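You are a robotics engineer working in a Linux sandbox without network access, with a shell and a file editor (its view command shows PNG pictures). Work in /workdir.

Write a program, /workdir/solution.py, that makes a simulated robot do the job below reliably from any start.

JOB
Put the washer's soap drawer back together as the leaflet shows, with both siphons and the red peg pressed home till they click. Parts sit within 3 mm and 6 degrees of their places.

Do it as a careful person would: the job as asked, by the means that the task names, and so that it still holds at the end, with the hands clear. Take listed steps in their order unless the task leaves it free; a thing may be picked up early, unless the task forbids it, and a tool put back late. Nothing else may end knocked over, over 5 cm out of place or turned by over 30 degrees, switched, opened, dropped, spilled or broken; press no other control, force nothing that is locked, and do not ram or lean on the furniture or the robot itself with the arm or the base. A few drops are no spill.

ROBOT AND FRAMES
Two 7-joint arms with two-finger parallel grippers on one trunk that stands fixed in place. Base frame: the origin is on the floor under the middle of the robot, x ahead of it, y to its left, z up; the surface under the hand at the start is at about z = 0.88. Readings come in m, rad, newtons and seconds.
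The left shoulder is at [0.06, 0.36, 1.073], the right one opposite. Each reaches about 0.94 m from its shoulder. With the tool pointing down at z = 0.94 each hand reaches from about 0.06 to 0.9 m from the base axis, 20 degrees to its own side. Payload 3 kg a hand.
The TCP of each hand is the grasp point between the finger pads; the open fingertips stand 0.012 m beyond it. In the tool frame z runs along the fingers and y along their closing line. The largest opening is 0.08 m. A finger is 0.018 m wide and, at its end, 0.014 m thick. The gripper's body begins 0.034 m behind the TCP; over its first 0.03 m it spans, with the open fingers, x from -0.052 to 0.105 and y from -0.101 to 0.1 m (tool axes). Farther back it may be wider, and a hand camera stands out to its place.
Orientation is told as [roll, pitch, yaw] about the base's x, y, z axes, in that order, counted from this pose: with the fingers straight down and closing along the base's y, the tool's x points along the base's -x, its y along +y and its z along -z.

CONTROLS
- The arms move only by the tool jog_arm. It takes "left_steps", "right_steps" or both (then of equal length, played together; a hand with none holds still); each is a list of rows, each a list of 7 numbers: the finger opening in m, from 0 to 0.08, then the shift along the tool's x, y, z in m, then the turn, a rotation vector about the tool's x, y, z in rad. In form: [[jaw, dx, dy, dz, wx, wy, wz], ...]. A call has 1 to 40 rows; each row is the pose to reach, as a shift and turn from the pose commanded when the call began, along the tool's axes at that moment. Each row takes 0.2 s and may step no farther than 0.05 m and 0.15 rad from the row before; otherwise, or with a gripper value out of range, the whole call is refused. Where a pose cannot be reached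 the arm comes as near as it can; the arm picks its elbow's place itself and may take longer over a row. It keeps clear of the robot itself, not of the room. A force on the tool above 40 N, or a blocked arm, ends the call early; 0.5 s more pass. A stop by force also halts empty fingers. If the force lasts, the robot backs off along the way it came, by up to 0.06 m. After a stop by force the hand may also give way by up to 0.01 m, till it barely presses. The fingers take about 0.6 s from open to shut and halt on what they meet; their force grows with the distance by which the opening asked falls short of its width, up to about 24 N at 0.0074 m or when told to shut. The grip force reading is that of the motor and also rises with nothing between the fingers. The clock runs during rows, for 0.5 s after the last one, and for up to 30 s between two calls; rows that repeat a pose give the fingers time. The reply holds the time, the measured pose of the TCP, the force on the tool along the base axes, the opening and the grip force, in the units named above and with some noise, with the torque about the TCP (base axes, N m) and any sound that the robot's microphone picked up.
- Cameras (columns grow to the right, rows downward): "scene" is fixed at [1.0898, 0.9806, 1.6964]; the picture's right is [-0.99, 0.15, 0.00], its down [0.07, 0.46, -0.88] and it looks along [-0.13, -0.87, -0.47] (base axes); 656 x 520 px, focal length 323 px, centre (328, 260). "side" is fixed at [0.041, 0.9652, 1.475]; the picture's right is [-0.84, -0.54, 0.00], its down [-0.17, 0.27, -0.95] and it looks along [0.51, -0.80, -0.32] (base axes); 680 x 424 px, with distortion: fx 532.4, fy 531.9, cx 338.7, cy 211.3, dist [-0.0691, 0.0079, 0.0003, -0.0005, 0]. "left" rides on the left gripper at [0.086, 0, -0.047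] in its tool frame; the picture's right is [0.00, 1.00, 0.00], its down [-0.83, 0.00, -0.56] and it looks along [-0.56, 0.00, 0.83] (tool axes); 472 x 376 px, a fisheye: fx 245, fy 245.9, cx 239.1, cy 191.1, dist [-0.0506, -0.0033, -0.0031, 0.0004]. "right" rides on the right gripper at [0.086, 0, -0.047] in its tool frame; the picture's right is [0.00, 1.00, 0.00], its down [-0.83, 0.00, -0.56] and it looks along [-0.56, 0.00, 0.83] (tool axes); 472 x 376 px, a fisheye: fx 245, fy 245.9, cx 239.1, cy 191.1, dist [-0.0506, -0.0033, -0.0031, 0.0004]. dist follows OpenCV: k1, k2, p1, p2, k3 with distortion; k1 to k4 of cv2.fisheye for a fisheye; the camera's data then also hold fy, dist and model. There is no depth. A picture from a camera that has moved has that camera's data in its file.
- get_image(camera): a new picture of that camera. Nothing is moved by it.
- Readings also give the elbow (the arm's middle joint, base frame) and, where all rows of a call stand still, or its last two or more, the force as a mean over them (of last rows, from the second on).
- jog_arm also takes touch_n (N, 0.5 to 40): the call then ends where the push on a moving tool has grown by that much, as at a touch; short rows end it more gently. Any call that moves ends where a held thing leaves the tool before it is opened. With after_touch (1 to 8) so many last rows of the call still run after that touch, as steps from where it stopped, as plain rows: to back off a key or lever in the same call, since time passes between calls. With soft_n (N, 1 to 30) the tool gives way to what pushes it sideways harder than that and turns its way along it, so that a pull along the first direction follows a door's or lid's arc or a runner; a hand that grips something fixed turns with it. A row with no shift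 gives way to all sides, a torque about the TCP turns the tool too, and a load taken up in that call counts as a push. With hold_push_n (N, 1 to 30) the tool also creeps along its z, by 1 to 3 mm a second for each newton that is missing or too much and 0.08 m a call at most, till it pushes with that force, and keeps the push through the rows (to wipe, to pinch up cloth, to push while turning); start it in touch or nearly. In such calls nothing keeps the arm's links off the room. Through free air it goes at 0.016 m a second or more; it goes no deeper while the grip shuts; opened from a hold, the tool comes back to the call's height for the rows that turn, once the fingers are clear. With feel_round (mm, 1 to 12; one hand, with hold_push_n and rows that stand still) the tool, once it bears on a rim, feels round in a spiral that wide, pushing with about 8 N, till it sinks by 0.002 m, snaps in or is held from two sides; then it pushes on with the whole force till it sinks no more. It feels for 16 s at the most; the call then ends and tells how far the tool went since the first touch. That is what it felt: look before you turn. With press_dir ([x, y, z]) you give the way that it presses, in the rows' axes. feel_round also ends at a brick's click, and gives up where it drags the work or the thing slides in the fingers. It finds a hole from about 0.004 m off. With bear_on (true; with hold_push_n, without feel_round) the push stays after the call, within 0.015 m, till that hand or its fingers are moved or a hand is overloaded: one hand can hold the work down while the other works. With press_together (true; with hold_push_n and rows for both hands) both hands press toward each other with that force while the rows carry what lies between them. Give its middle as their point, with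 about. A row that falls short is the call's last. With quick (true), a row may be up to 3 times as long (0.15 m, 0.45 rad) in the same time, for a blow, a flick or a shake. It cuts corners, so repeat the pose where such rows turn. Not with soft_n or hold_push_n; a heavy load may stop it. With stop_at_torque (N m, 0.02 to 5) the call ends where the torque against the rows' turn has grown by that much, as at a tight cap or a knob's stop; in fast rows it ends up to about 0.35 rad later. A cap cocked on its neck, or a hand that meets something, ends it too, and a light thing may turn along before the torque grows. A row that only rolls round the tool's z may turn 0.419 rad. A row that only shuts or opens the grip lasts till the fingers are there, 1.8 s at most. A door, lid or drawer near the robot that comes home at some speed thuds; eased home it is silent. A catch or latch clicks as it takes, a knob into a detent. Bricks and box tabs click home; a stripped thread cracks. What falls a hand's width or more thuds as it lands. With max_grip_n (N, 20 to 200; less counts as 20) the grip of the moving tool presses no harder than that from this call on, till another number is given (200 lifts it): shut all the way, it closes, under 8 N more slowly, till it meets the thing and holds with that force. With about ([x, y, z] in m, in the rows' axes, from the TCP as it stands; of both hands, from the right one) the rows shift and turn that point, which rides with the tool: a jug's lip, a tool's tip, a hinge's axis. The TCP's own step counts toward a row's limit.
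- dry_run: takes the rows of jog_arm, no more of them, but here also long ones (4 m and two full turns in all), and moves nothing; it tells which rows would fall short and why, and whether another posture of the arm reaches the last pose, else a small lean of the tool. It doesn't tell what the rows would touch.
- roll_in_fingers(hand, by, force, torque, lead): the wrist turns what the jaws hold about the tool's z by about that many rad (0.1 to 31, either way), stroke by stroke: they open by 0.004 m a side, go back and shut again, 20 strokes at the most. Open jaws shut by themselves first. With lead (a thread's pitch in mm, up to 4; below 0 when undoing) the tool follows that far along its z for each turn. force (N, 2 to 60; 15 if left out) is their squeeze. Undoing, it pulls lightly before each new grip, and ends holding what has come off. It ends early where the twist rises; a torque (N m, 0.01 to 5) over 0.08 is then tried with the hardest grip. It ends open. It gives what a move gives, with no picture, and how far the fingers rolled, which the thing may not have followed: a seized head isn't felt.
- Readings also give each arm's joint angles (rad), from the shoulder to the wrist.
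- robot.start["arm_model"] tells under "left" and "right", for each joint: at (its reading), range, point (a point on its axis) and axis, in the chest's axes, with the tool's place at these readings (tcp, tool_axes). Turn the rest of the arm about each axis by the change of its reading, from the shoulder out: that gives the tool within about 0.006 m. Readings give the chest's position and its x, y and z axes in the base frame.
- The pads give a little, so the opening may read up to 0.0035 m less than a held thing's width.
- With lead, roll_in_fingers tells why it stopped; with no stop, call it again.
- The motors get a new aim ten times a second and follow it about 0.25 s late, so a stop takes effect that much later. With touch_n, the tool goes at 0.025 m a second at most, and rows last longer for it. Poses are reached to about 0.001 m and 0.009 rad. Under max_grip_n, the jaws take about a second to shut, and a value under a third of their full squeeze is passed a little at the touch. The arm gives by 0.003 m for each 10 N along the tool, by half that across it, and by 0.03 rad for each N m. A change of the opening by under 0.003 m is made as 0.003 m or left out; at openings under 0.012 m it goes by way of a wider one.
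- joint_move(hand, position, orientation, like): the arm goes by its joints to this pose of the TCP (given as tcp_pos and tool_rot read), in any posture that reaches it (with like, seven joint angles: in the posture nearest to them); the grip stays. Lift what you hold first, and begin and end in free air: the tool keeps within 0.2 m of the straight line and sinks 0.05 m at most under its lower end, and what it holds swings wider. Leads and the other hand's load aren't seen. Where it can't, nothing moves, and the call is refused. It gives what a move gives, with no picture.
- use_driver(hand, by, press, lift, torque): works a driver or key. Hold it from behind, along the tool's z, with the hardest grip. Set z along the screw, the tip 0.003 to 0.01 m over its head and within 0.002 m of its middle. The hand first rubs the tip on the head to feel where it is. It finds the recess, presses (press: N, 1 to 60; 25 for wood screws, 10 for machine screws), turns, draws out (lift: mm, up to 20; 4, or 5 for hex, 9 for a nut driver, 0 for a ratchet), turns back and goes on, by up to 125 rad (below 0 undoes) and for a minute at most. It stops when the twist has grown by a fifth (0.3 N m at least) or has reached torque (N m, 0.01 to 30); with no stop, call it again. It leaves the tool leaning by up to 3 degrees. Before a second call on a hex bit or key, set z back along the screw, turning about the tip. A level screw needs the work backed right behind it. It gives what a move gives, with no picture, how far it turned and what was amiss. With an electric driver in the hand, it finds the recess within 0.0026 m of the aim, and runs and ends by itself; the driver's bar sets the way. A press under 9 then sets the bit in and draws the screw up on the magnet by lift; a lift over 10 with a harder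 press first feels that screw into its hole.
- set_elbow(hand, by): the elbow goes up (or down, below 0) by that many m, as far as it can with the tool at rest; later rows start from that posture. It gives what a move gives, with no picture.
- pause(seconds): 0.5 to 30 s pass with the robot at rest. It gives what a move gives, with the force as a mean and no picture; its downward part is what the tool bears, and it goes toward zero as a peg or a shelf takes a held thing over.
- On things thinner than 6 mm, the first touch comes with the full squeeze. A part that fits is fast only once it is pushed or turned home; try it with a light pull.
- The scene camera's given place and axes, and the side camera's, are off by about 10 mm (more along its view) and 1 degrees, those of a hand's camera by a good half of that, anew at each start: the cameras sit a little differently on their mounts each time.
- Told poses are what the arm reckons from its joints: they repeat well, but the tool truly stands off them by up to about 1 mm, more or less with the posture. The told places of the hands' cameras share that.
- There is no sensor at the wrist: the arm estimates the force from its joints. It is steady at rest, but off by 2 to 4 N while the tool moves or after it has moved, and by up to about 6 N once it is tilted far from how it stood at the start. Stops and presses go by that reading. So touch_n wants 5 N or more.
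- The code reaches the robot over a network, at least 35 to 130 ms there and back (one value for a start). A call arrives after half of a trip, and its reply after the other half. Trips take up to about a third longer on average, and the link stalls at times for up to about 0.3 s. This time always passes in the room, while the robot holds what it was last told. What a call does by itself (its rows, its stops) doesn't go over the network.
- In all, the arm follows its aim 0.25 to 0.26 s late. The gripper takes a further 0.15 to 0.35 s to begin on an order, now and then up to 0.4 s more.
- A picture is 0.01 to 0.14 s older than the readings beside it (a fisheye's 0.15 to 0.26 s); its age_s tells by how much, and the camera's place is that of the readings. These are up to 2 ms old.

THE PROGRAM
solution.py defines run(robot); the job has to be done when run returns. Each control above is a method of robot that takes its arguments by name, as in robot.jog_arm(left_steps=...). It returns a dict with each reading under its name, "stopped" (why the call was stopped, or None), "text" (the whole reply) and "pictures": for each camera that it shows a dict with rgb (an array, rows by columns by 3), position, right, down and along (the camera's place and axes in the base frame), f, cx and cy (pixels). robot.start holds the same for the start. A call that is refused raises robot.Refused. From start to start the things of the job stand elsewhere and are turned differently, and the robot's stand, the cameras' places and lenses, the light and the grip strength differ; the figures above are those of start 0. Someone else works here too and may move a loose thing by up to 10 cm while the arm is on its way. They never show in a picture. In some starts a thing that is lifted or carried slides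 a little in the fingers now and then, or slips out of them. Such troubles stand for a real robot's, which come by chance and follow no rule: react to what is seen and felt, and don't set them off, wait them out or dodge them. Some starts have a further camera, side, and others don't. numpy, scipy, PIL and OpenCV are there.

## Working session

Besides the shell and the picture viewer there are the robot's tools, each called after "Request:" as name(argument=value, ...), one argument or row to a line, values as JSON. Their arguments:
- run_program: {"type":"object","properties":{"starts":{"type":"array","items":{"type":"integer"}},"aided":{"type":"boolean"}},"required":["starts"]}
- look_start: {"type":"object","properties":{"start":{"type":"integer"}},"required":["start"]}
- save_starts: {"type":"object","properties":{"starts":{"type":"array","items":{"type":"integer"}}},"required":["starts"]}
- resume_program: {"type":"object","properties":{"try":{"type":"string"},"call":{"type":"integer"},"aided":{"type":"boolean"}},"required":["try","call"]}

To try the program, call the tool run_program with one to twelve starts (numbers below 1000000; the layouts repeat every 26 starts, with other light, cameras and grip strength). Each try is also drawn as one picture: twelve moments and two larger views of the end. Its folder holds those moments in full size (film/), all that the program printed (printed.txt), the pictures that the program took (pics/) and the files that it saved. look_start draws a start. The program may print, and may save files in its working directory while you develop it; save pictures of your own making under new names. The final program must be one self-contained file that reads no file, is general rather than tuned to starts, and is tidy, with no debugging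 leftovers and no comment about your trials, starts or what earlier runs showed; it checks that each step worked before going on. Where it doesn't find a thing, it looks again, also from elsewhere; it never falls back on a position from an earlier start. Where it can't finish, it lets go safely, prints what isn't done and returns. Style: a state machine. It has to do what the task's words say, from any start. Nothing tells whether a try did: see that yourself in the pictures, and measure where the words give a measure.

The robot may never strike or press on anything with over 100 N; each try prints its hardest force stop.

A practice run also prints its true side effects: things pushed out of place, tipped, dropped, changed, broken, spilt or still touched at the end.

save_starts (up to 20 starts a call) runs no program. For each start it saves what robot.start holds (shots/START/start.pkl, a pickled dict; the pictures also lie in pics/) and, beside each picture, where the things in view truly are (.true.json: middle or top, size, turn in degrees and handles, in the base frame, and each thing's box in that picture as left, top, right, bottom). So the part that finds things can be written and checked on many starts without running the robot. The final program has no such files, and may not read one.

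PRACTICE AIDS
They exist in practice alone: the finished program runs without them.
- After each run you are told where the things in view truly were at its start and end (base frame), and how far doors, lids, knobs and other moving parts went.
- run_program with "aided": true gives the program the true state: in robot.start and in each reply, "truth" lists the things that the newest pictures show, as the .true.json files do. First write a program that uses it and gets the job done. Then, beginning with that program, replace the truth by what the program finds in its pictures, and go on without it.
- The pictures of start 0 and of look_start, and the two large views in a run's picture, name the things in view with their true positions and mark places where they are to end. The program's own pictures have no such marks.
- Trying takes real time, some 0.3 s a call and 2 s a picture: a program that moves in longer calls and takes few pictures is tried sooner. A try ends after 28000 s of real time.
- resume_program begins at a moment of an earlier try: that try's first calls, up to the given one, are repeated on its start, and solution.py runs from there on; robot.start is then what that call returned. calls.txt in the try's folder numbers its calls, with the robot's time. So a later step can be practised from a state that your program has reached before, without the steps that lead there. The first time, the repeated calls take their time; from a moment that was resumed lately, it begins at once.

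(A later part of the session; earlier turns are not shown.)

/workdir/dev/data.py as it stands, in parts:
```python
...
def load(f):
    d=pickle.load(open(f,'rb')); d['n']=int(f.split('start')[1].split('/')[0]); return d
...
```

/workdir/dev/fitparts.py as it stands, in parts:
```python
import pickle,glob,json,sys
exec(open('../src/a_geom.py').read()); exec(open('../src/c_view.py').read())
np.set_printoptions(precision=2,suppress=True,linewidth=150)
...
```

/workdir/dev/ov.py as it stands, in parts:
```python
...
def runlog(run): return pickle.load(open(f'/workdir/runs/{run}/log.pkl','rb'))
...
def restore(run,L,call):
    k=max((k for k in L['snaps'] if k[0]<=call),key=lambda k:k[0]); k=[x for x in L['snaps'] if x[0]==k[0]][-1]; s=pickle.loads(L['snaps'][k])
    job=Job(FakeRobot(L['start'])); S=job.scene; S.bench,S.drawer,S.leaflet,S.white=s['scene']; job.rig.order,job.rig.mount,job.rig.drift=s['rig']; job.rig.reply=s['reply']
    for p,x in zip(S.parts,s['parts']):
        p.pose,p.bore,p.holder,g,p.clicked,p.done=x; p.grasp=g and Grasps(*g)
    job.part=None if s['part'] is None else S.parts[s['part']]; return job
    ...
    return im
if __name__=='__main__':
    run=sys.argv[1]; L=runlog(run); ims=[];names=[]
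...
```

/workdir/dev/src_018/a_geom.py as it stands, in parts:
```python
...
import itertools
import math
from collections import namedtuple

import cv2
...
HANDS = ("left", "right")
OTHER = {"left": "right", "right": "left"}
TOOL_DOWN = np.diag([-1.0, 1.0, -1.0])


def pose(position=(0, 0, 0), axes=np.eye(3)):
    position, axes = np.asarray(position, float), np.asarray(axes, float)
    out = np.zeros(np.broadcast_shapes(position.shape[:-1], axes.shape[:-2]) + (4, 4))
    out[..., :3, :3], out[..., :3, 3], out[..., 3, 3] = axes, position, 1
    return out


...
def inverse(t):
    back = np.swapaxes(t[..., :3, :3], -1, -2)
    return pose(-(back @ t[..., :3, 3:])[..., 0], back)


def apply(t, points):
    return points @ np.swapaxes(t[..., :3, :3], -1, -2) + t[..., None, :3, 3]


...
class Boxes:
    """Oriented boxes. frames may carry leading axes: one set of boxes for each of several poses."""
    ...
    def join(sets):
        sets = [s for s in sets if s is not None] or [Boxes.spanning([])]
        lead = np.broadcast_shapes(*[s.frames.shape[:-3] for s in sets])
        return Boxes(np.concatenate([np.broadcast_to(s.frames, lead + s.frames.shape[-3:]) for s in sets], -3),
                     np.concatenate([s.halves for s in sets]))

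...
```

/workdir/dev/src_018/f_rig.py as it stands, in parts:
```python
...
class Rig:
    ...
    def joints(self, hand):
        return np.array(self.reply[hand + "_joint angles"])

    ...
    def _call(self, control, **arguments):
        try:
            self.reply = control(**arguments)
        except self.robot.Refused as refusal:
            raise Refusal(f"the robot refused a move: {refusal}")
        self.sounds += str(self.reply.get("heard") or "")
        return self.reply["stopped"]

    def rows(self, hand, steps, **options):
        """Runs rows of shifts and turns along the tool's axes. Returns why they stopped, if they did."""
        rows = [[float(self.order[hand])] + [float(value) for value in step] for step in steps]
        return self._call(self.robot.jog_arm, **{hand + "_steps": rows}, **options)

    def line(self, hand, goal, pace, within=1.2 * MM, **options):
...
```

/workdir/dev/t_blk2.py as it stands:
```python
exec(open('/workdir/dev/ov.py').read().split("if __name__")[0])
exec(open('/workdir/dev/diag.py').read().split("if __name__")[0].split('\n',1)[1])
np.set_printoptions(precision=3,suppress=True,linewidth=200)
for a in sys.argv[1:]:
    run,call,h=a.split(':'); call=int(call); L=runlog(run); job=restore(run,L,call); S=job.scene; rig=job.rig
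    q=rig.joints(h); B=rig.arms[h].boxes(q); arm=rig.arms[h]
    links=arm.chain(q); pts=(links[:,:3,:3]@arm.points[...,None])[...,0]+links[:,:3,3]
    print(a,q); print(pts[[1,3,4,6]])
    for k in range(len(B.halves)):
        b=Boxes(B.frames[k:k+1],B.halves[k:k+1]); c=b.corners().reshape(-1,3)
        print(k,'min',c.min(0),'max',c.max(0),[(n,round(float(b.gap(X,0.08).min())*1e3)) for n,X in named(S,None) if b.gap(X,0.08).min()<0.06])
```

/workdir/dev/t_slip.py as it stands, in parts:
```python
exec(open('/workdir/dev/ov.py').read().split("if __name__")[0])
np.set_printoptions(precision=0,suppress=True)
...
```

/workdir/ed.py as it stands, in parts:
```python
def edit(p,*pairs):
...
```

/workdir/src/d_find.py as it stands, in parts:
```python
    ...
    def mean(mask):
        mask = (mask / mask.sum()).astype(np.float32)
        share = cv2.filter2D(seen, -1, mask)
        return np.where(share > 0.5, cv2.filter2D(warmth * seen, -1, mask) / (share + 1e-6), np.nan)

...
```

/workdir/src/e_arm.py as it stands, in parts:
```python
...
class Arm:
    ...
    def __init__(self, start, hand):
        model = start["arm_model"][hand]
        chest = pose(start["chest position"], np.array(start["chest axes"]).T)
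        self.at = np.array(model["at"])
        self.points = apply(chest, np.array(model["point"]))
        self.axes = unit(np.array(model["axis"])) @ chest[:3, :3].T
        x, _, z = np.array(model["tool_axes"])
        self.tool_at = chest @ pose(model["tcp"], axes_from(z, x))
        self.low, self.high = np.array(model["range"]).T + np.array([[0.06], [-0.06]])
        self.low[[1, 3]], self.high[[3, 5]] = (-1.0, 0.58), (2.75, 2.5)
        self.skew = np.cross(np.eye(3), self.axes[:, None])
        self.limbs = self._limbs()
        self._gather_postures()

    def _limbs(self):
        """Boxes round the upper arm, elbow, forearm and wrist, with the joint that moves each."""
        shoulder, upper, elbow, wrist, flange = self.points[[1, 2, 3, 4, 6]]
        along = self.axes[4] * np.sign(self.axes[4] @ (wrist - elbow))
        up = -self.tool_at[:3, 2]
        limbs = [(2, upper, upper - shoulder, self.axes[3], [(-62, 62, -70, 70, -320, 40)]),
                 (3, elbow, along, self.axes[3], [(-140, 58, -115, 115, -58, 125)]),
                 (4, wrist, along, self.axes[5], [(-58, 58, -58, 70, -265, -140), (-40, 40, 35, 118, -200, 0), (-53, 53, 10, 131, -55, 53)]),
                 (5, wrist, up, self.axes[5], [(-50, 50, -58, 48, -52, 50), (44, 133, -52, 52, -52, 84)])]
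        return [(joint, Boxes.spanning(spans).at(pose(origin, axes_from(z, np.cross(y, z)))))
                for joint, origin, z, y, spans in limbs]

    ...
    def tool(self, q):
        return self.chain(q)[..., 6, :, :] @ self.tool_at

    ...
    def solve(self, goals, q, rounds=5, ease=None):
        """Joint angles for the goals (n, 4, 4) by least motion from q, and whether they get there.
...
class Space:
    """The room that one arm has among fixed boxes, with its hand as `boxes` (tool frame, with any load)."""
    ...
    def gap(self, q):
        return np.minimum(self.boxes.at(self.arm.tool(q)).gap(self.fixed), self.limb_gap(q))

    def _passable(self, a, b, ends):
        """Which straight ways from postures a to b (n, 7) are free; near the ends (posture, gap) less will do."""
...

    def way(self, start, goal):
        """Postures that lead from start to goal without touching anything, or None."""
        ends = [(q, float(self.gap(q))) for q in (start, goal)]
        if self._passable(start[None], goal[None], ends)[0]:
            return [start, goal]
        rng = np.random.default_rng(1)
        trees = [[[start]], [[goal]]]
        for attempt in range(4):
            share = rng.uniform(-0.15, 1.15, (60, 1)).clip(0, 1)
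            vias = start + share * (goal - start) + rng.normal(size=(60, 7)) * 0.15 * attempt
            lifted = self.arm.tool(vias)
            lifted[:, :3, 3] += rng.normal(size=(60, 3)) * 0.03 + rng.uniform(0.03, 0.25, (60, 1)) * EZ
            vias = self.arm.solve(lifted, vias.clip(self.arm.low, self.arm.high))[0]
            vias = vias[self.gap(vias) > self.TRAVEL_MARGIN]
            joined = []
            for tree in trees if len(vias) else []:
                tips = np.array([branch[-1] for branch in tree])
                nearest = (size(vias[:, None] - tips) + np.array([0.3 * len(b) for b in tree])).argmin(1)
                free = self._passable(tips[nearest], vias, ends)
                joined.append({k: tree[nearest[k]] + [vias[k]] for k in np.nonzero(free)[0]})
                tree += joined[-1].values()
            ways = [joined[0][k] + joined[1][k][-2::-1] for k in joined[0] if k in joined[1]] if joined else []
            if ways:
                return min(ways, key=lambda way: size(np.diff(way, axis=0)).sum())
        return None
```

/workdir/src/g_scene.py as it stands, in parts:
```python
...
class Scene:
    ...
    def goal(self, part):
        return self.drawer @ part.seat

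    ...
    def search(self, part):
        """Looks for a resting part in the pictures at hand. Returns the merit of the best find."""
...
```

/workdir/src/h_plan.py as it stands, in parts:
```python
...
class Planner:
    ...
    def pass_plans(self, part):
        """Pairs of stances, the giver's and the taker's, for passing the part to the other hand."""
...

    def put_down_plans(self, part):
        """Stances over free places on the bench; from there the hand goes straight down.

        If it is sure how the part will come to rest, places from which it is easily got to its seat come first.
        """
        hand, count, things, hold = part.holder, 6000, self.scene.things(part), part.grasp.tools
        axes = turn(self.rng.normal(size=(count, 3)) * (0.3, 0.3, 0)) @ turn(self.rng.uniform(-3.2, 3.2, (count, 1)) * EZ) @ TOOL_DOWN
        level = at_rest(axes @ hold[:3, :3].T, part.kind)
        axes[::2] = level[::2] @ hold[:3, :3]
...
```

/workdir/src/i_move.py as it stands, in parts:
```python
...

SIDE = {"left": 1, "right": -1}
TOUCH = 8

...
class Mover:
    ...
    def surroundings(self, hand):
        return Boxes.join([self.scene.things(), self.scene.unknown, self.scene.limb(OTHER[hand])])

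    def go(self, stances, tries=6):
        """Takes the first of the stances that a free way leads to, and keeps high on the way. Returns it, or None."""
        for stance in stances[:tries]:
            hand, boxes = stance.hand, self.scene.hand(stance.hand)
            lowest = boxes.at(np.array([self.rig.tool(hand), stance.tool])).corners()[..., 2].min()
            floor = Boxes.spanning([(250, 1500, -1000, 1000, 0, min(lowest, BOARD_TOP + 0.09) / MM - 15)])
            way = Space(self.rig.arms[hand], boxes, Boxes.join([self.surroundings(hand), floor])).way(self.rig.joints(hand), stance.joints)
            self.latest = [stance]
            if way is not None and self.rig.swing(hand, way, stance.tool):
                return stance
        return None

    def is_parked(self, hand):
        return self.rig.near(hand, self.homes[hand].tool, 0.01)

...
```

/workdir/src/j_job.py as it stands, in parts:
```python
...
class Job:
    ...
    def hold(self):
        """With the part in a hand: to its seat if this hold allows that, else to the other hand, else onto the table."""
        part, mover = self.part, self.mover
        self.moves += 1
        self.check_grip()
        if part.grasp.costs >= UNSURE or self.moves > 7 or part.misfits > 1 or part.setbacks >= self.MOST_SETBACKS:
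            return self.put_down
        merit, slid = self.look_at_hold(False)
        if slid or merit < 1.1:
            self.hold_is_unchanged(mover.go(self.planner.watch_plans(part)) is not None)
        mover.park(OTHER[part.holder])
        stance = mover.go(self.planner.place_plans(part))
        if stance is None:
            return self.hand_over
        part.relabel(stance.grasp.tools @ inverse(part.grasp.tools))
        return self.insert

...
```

```bash
cd /workdir && cat > /tmp/e1.py <<'E'
from ed import edit
edit('src/a_geom.py','import math\n','import math\nimport re\n','OTHER = {"left": "right", "right": "left"}\n','OTHER = {"left": "right", "right": "left"}\nSIDE = {"left": 1, "right": -1}\n')
edit('src/i_move.py','SIDE = {"left": 1, "right": -1}\n','',
'''            way = Space(self.rig.arms[hand], boxes, Boxes.join([self.surroundings(hand), floor])).way(self.rig.joints(hand), stance.joints)
''','''            space = Space(self.rig.arms[hand], boxes, Boxes.join([self.surroundings(hand), floor]))
            way = space.way(self.rig.joints(hand), stance.joints, self.detours(stance) if self.scene.load(hand) else [])
''',
'''    def is_parked(self, hand):''','''    def detours(self, stance):
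        """Postures by which a part is carried round an end of the open drawer rather than across it, the nearer end first."""
        arm, start, drawer = self.rig.arms[stance.hand], self.rig.joints(stance.hand), self.scene.drawer
        ends = apply(inverse(drawer), np.array([self.rig.tool(stance.hand)[:3, 3], stance.tool[:3, 3]]))
        if ends[:, 1].min() > -0.07 or ends[:, 1].max() < 0.07 or np.abs(ends[:, 0].mean()) > 0.17 + np.ptp(ends[:, 0]) / 2:
            return
        seeds = start + np.array([[0.2], [0.7]]) * (stance.joints - start)
        for x, rise in itertools.product(sorted((-0.165, 0.165), key=lambda x: np.abs(ends[:, 0] - x).sum()), (0, 0.05)):
            places = [(x, 0.06 * np.sign(y), max(z, 0.08) + rise) for _, y, z in ends]
            vias, ok = arm.solve(pose(apply(drawer, np.array(places)), arm.tool(seeds)[:, :3, :3]), seeds, 8)
            if ok.all():
                yield vias

    def is_parked(self, hand):''')
edit('src/e_arm.py','self.limbs = self._limbs()','self.limbs = self._limbs(-SIDE[hand] * self.axes[5])',
'''    def _limbs(self):
        """Boxes round the upper arm, elbow, forearm and wrist, with the joint that moves each."""''','''    def _limbs(self, inward):
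        """Boxes round the upper arm, elbow, forearm and wrist, with the joint that moves each. The forearm bulges inward."""''',
'(4, wrist, along, self.axes[5],','(4, wrist, along, inward,','(5, wrist, up, self.axes[5], [(-50, 50, -58, 48, -52, 50), (44, 133, -52, 52, -52, 84)])]',
'(5, wrist, up, self.axes[5], [(-50, 50, -58, 58, -52, 50), (44, 133, -52, 52, -52, 84)])]',
'''    def way(self, start, goal):
        """Postures that lead from start to goal without touching anything, or None."""
        ends = [(q, float(self.gap(q))) for q in (start, goal)]
        if self._passable(start[None], goal[None], ends)[0]:
            return [start, goal]
''','''    def way(self, start, goal, detours):
        """Postures that lead from start to goal without touching anything, by one of the detours if it is free; or None."""
        ends = [(q, float(self.gap(q))) for q in (start, goal)]
        for vias in [*detours, []]:
            way = np.array([start, *vias, goal])
            if self._passable(way[:-1], way[1:], ends).all():
                return way
''')
edit('src/f_rig.py','''        """Runs rows of shifts and turns along the tool's axes. Returns why they stopped, if they did."""
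        rows = [[float(self.order[hand])] + [float(value) for value in step] for step in steps]
        return self._call(self.robot.jog_arm, **{hand + "_steps": rows}, **options)
''','''        """Runs rows of shifts and turns along the tool's axes. Returns why they stopped or must not go on, if so."""
        rows = [[float(self.order[hand])] + [float(value) for value in step] for step in steps]
        stopped = self._call(self.robot.jog_arm, **{hand + "_steps": rows}, **options)
        leaning = re.search(r"leant on something, up to (\\d+) N", self.reply["text"])
        return stopped or (leaning[0] if leaning and int(leaning[1]) > 8 else None)
''')
E
python /tmp/e1.py && python build.py dev/h_short.py && python dev/t_blk2.py 020_start60:237:left | tail -4; cat dev/t_plan.py dev/par.sh dev/data.py
```

```text
2470 lines
3 min [0.433 0.044 0.943] max [0.642 0.201 1.158] [('purple', 43), ('body', 15), ('fit', 44), ('bench', 54)]
4 min [0.529 0.013 0.896] max [0.699 0.183 1.089] [('purple', -10), ('grey', 54), ('green', 49), ('body', -18), ('fit', 5), ('bench', 7)]
5 min [0.576 0.054 0.946] max [0.75  0.199 1.123] [('purple', 44), ('grey', 54), ('green', 43), ('body', 21), ('bench', 57)]
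6 min [ 0.58 -0.02  0.98] max [0.766 0.113 1.171] [('purple', 58), ('body', 45)]
exec(open('data.py').read())
for n in map(int,sys.argv[1:]):
    rig,S,PL=offline(n); o=[]; T0=time.time()
    for p in S.parts:
        t0=time.time(); plans=PL.pick_plans(p); s=p.kind.colour[:3]+' '
        if not plans: s+=f'NOPICK'
        else:
            b=plans[0]; s+=f'{b.hand[0]}{b.cost:.1f}/{math.acos(1-lean(b.tool))/DEG:.0f}'; p.holder,p.grasp=b.hand,b.grasp
            for k in range(4*(b.grasp.costs<UNSURE)):
                pl=PL.place_plans(p)
                if pl: s+=f'>{math.acos(min(1,1-lean(pl[0].tool)))/DEG:.0f}'; break
                m=next(PL.pass_plans(p),None)
                if m is None: s+=' NOPASS'; break
                s+=f'~{m[0].tool[2,3]:.2f}'; p.holder,p.grasp=m[1].hand,m[1].grasp
            p.holder=None
        p.pose=S.goal(p); o.append(s+(f' t{time.time()-t0:.0f}' if time.time()-t0>8 else ''))
    print(n,' | '.join(o),f't{time.time()-T0:.0f}',flush=True)
export OMP_NUM_THREADS=1 OPENBLAS_NUM_THREADS=1; (python $1 1 10 15 16 19 21 22 > o1.txt 2>&1 & python $1 25 3 4 5 8 9 > o2.txt 2>&1; wait); cat o1.txt o2.txt | cut -c1-300
import pickle,time,json,glob,sys,os
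for f in sorted(glob.glob('/workdir/src/*.py')): exec(compile(open(f).read(),f,'exec'))
np.set_printoptions(precision=2,suppress=True,linewidth=170)
RUNS=sorted(glob.glob('/workdir/runs/0[01][09]_start*/data.pkl'))
def load(f):
    d=pickle.load(open(f,'rb')); d['n']=int(f.split('start')[1].split('/')[0]); return d
def sheet(ims,out,cols,names=None):
    ims=[np.ascontiguousarray(i) for i in ims]
    for i,n in zip(ims,names or []): cv2.putText(i,str(n),(3,14),0,.5,(255,255,0),1,cv2.LINE_AA)
    while len(ims)%cols: ims.append(ims[0]*0)
    cv2.imwrite('/workdir/v/'+out,np.vstack([np.hstack(ims[k:k+cols]) for k in range(0,len(ims),cols)])[:,:,::-1])
def wire(im,proj,B,col,sc=1,off=(0,0)):
    for c in B.corners().reshape(-1,8,3):
        for i,j in[(0,1),(2,3),(4,5),(6,7),(0,2),(1,3),(4,6),(5,7),(0,4),(1,5),(2,6),(3,7)]:
            u=proj(c[i]+np.linspace(0,1,8)[:,None]*(c[j]-c[i]))-off; cv2.polylines(im,[np.round(((u+.5)*sc-.5)*8).astype(np.int32)],False,col,1,cv2.LINE_AA,3)
def mkview(e):
    v=View(e['pic'],e['hand']); h=e['hand']; o=OTHER[h]
    v.hides=Boxes.join([Boxes.join([fingers(e['jaw'][h]),PALM]).at(e['tools'][h]),hand_boxes(e['jaw'][o]).at(e['tools'][o])]); v.tag=e['tag']; return v
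CAL=pickle.load(open('/workdir/dev/cal.pkl','rb')) if os.path.exists('/workdir/dev/cal.pkl') else {}
def views(d):
    V=[mkview(e) for e in d['log']]
    for v,fr in zip(V,CAL[d['n']]['frames']): v.frame=fr
    return V
def drawfit(v,F,k=0,sc=2,crop=None):
    im=cv2.resize(v.rgb,None,fx=sc,fy=sc,interpolation=cv2.INTER_CUBIC); e=F.edges[k]; u=v.pixels(apply(F.pose,e.points)); ok=(np.abs(e.misses(F.pose))<.9)&(e.weight>.3)
    for p,o in zip(u,ok): cv2.circle(im,tuple(np.round(((p+.5)*sc-.5)*8).astype(int)),6,(0,255,0) if o else (255,0,0),-1,cv2.LINE_AA,3)
    if crop and len(u):
        c=(u.mean(0)*sc).astype(int); im=np.pad(im,((crop,crop),(crop,crop),(0,0)))[c[1]+crop//2:c[1]+crop//2+crop,c[0]+crop//2:c[0]+crop//2+crop]
    return im
def setup(n):
    d=load([f for f in RUNS if f'start{n}/' in f][0]); V=views(d); TB=CAL[n]['drawer']; L=pickle.load(open(f'/workdir/dev/found{n}.pkl','rb'))['L']
    for h in HANDS:
        w=np.median([white_of(v,TB) for v in V if v.hand==h and v.tag in('cal','survey')],0)
        for v in V:
            if v.hand==h: v.set_backdrop(w,TB,Boxes.join([FURNITURE.at(TB),LEAFLET.at(L)]))
    return d,[v for v in V if v.tag!='leaflet'],TB
def crop(v,im,P,r=50,out=240):
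    u=v.pixels(P); M=np.float32([[out/2/r,0,out/2-u[0]*out/2/r],[0,out/2/r,out/2-u[1]*out/2/r]]); return cv2.warpAffine(im,M,(out,out),flags=cv2.INTER_CUBIC)
def tintim(v,c): return np.repeat((v.tint(c)*255).astype(np.uint8)[...,None],3,2)
class FakeRobot:
    class Refused(Exception): pass
    def __init__(s,start): s.start=start
def offline(n):
    d=load([f for f in RUNS if f'start{n}/' in f][0]); fd=pickle.load(open(f'/workdir/dev/found{n}.pkl','rb'))
    rig=Rig(FakeRobot(d['start'])); S=Scene(rig); S.bench=S.drawer=CAL[n]['drawer']; S.leaflet=fd['L']
    for p in S.parts: p.pose=settled(levelled(fd['poses'].get(p.name),p.kind),p.shape,S.bench)
    for p,r in zip(S.parts[2:6],(0,1,2,3)): p.pose=S.bench@p.kind.racks[r]
    return rig,S,Planner(rig,S)
def topmap(S,sc=.6,extra=[]):
    im=np.full((int(520*sc),int(900*sc),3),255,np.uint8); B=inverse(S.bench)
    pr=lambda P:(apply(B,P)[:,:2]*1e3*(1,-1)+(450,290))*sc
    def dr(Bx,col):
        for c in Bx.corners().reshape(-1,8,3): cv2.polylines(im,[cv2.convexHull(np.round(pr(c)*8).astype(np.int32))],True,col,1,cv2.LINE_AA,3)
    dr(Boxes.join([BODY.solid,FITTINGS,Boxes.spanning([BOARD])]).at(S.bench),(170,170,170)); dr(S.furniture(),(200,160,120))
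    C=dict(purple=(140,0,200),yellow=(210,180,0),grey=(80,80,80),green=(0,150,0),blue=(0,0,255),teal=(0,150,150),pink=(255,100,180),red=(255,0,0),black=(0,0,0))
    for p in S.parts:
        if p.pose is not None: dr(p.shape.solid.at(p.pose),C[p.kind.colour])
    for Bx,c in extra: dr(Bx,c)
    return im
```

```bash
cd /workdir/dev && cp o1.txt o1_old.txt; cp o2.txt o2_old.txt; timeout 570 bash par.sh t_plan.py; cat o1.txt o2.txt | wc -l
```

```text
12
```

```bash
cd /workdir/dev && sleep 30; pgrep -fa t_plan; cat o1.txt o2.txt | cut -c1-300
```

```text
1 pur l6.2/12~0.98>15 t16 | yel l16.5/15 t27 | gre l0.4/0>0 | gre l0.4/0>0 | gre l0.4/0>0 | blu l0.4/0>0 | tea r4.2/15>15 | pin r1.4/14>15 | red l6.1/1~1.08>0 t14 | bla r1.6/0>0 t76
10 pur l6.9/16~1.02>15 t15 | yel r8.3/16~1.03~1.06>15 t30 | gre l0.4/0>0 | gre l0.5/15>15 | gre l0.5/0>0 | blu l0.4/0>0 | tea l4.3/33~0.96>0 | pin r2.5/1>0 | red l6.4/45~1.04>0 t12 | bla r3.2/15>15 t77
15 pur l5.2/2~0.98>15 t15 | yel r10.8/1 NOPASS t29 | gre l0.4/0>0 | gre l0.5/15>15 | gre l0.5/0>0 | blu l0.4/0>0 | tea r2.8/0>0 | pin r1.3/15>15 | red l6.4/46~1.07>0 t12 | bla r2.1/0>0 t70
16 pur l5.2/4~1.02>15 t15 | yel r13.0/2~1.03~1.07~1.06>30 t52 | gre r0.4/0>0 | gre r0.4/0>0 | gre r0.6/0>0 | blu r0.6/15>15 | tea r7.4/4~1.02~0.95>0 t13 | pin r1.3/15>15 | red r6.6/18~1.06>0 t13 | bla r1.9/0>0 t105
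19 pur l9.0/18~1.02~1.00>15 t27 | yel l4.2/15~1.03>15 t20 | gre r0.4/0>0 | gre r0.4/0>0 | gre r0.5/0>0 | blu r0.4/0>0 | tea r2.9/0>0 | pin r2.6/0>0 | red r5.8/2~1.06>0 t13 | bla r1.6/3>0 t76
21 pur r16.2/16 t32 | yel r10.1/15 NOPASS t33 | gre r2.3/30>30 | gre r1.6/15>15 | gre r0.4/0>0 | blu r1.0/0>0 | tea l3.1/0>0 | pin l11.0/14~1.05~1.17~1.07>15 t10 | red r11.5/30 NOPASS t18 | bla l1.5/2>0 t108
25 pur l15.6/1 t29 | yel l3.4/1>60 | gre l0.4/0>0 | gre l0.5/0>0 | gre l0.4/0>0 | blu l0.4/0>0 | tea r3.9/15>15 | pin r2.8/1>0 | red l6.0/4~1.06>15 t15 | bla r2.0/1>0 t66
3 pur l6.3/13~0.98>15 t15 | yel r4.8/2~1.02>15 t19 | gre l0.4/0>0 | gre l0.4/0>0 | gre l0.4/0>0 | blu l0.4/0>0 | tea r2.8/1>0 | pin r0.5/0>0 | red l6.1/3~1.11>0 t13 | bla r7.5/15 t70
4 pur l5.8/14~0.98>15 t15 | yel l8.6/17~0.95~0.97>15 t27 | gre l0.4/0>0 | gre l0.5/15>15 | gre l0.5/0>0 | blu l0.4/0>0 | tea r3.0/0>0 | pin r1.7/0>0 | red r6.6/17~1.06>15 t12 | bla r8.7/2~0.98~0.97>0 t76
5 pur l5.1/15~1.00>15 t15 | yel l0.5/16>15 | gre r0.4/0>0 | gre r0.5/0>0 | gre l0.5/0>0 | blu l0.6/15>15 | tea r2.9/0>0 | pin r2.2/30>30 | red r6.5/18~1.08>15 t13 | bla r2.5/2>0 t47
8 pur l12.8/3 NOPASS t29 | yel l7.5/40 t9 | gre l0.4/0>0 | gre l0.4/0>0 | gre l0.4/0>0 | blu l0.4/0>0 | tea r2.9/0>0 | pin r1.3/14>15 | red l6.1/3~1.06>0 t14 | bla r2.7/15>15 t68
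9 pur r5.5/1~1.03>15 t16 | yel l4.8/3~1.05>15 t16 | gre l0.4/0>0 | gre l0.4/0>0 | gre l0.4/0>0 | blu l0.4/0>0 | tea r2.8/0>0 | pin r2.6/0>0 | red l6.1/1~1.04>0 t14 | bla r7.4/30~0.99>0 t66
```

```bash
cd /workdir && cat > dev/t_det.py <<'E'
exec(open('/workdir/dev/ov.py').read().split("if __name__")[0])
np.set_printoptions(precision=0,suppress=True)
for run in sys.argv[1:]:
  L=runlog(run)
  for k in sorted(L['snaps']):
    if k[1] not in('put_down','hand_over') : continue
    if k[1]=='hand_over' and (k[0],'put_down') in L['snaps']: continue
    job=restore(run,L,k[0]); S=job.scene; part=job.part; rig=job.rig; h=part.holder
    if not h or apply(inverse(S.drawer),rig.tool(h)[None,:3,3])[0,1]<0.07: continue
    st=job.planner.put_down_plans(part)[0] if k[1]=='put_down' else next(job.planner.pass_plans(part))[0]
    got=[]; rig.swing=lambda hand,way,goal:got.append(way) or True
    t=time.time(); job.mover.go([st]); w=np.array(got[0])
    print(run,k,part.name,len(list(job.mover.detours(st))),[apply(inverse(S.drawer),x[None,:3,3])[0]*1e3 for x in rig.arms[h].tool(w)],'t%.1f'%(time.time()-t))
E
python dev/t_det.py 020_start65 020_start60 020_start62 020_start53 2>&1 | sed 's/array//g' | cut -c1-250
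```

```text
020_start65 (100, 'put_down') softener siphon 2 [([ 10., 123.,  79.]), ([-165.,   60.,  130.]), ([-165.,  -60.,  130.]), ([ -11., -184.,   72.])] t0.1
020_start65 (602, 'hand_over') release peg 2 [([-90., 116.,  97.]), ([-165.,   60.,   97.]), ([-165.,  -60.,  172.]), ([ -39., -179.,  172.])] t0.1
020_start60 (101, 'put_down') softener siphon 2 [([-38.,  89.,  77.]), ([-165.,   60.,  130.]), ([-165.,  -60.,  130.]), ([ -62., -191.,   69.])] t0.1
020_start60 (345, 'put_down') bleach siphon 4 [([-35., 179.,  31.]), ([-165.,   60.,  130.]), ([-165.,  -60.,  130.]), ([  22., -180.,   76.])] t0.1
020_start60 (782, 'hand_over') release peg 2 [([-90., 117.,  97.]), ([-165.,   60.,   97.]), ([-165.,  -60.,  186.]), ([ -57., -170.,  186.])] t0.1
020_start62 (333, 'put_down') bleach siphon 4 [([ 28., 184.,  30.]), ([-165.,   60.,  130.]), ([-165.,  -60.,  130.]), ([-131., -193.,   72.])] t0.1
020_start62 (860, 'put_down') release peg 2 [([-66., 112.,  77.]), ([-165.,   60.,   80.]), ([-165.,  -60.,   80.]), ([ -49., -193.,   72.])] t0.1
020_start53 (666, 'hand_over') release peg 2 [([-92., 117.,  96.]), ([-165.,   60.,   96.]), ([-165.,  -60.,  181.]), ([  64., -170.,  181.])] t0.1
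```

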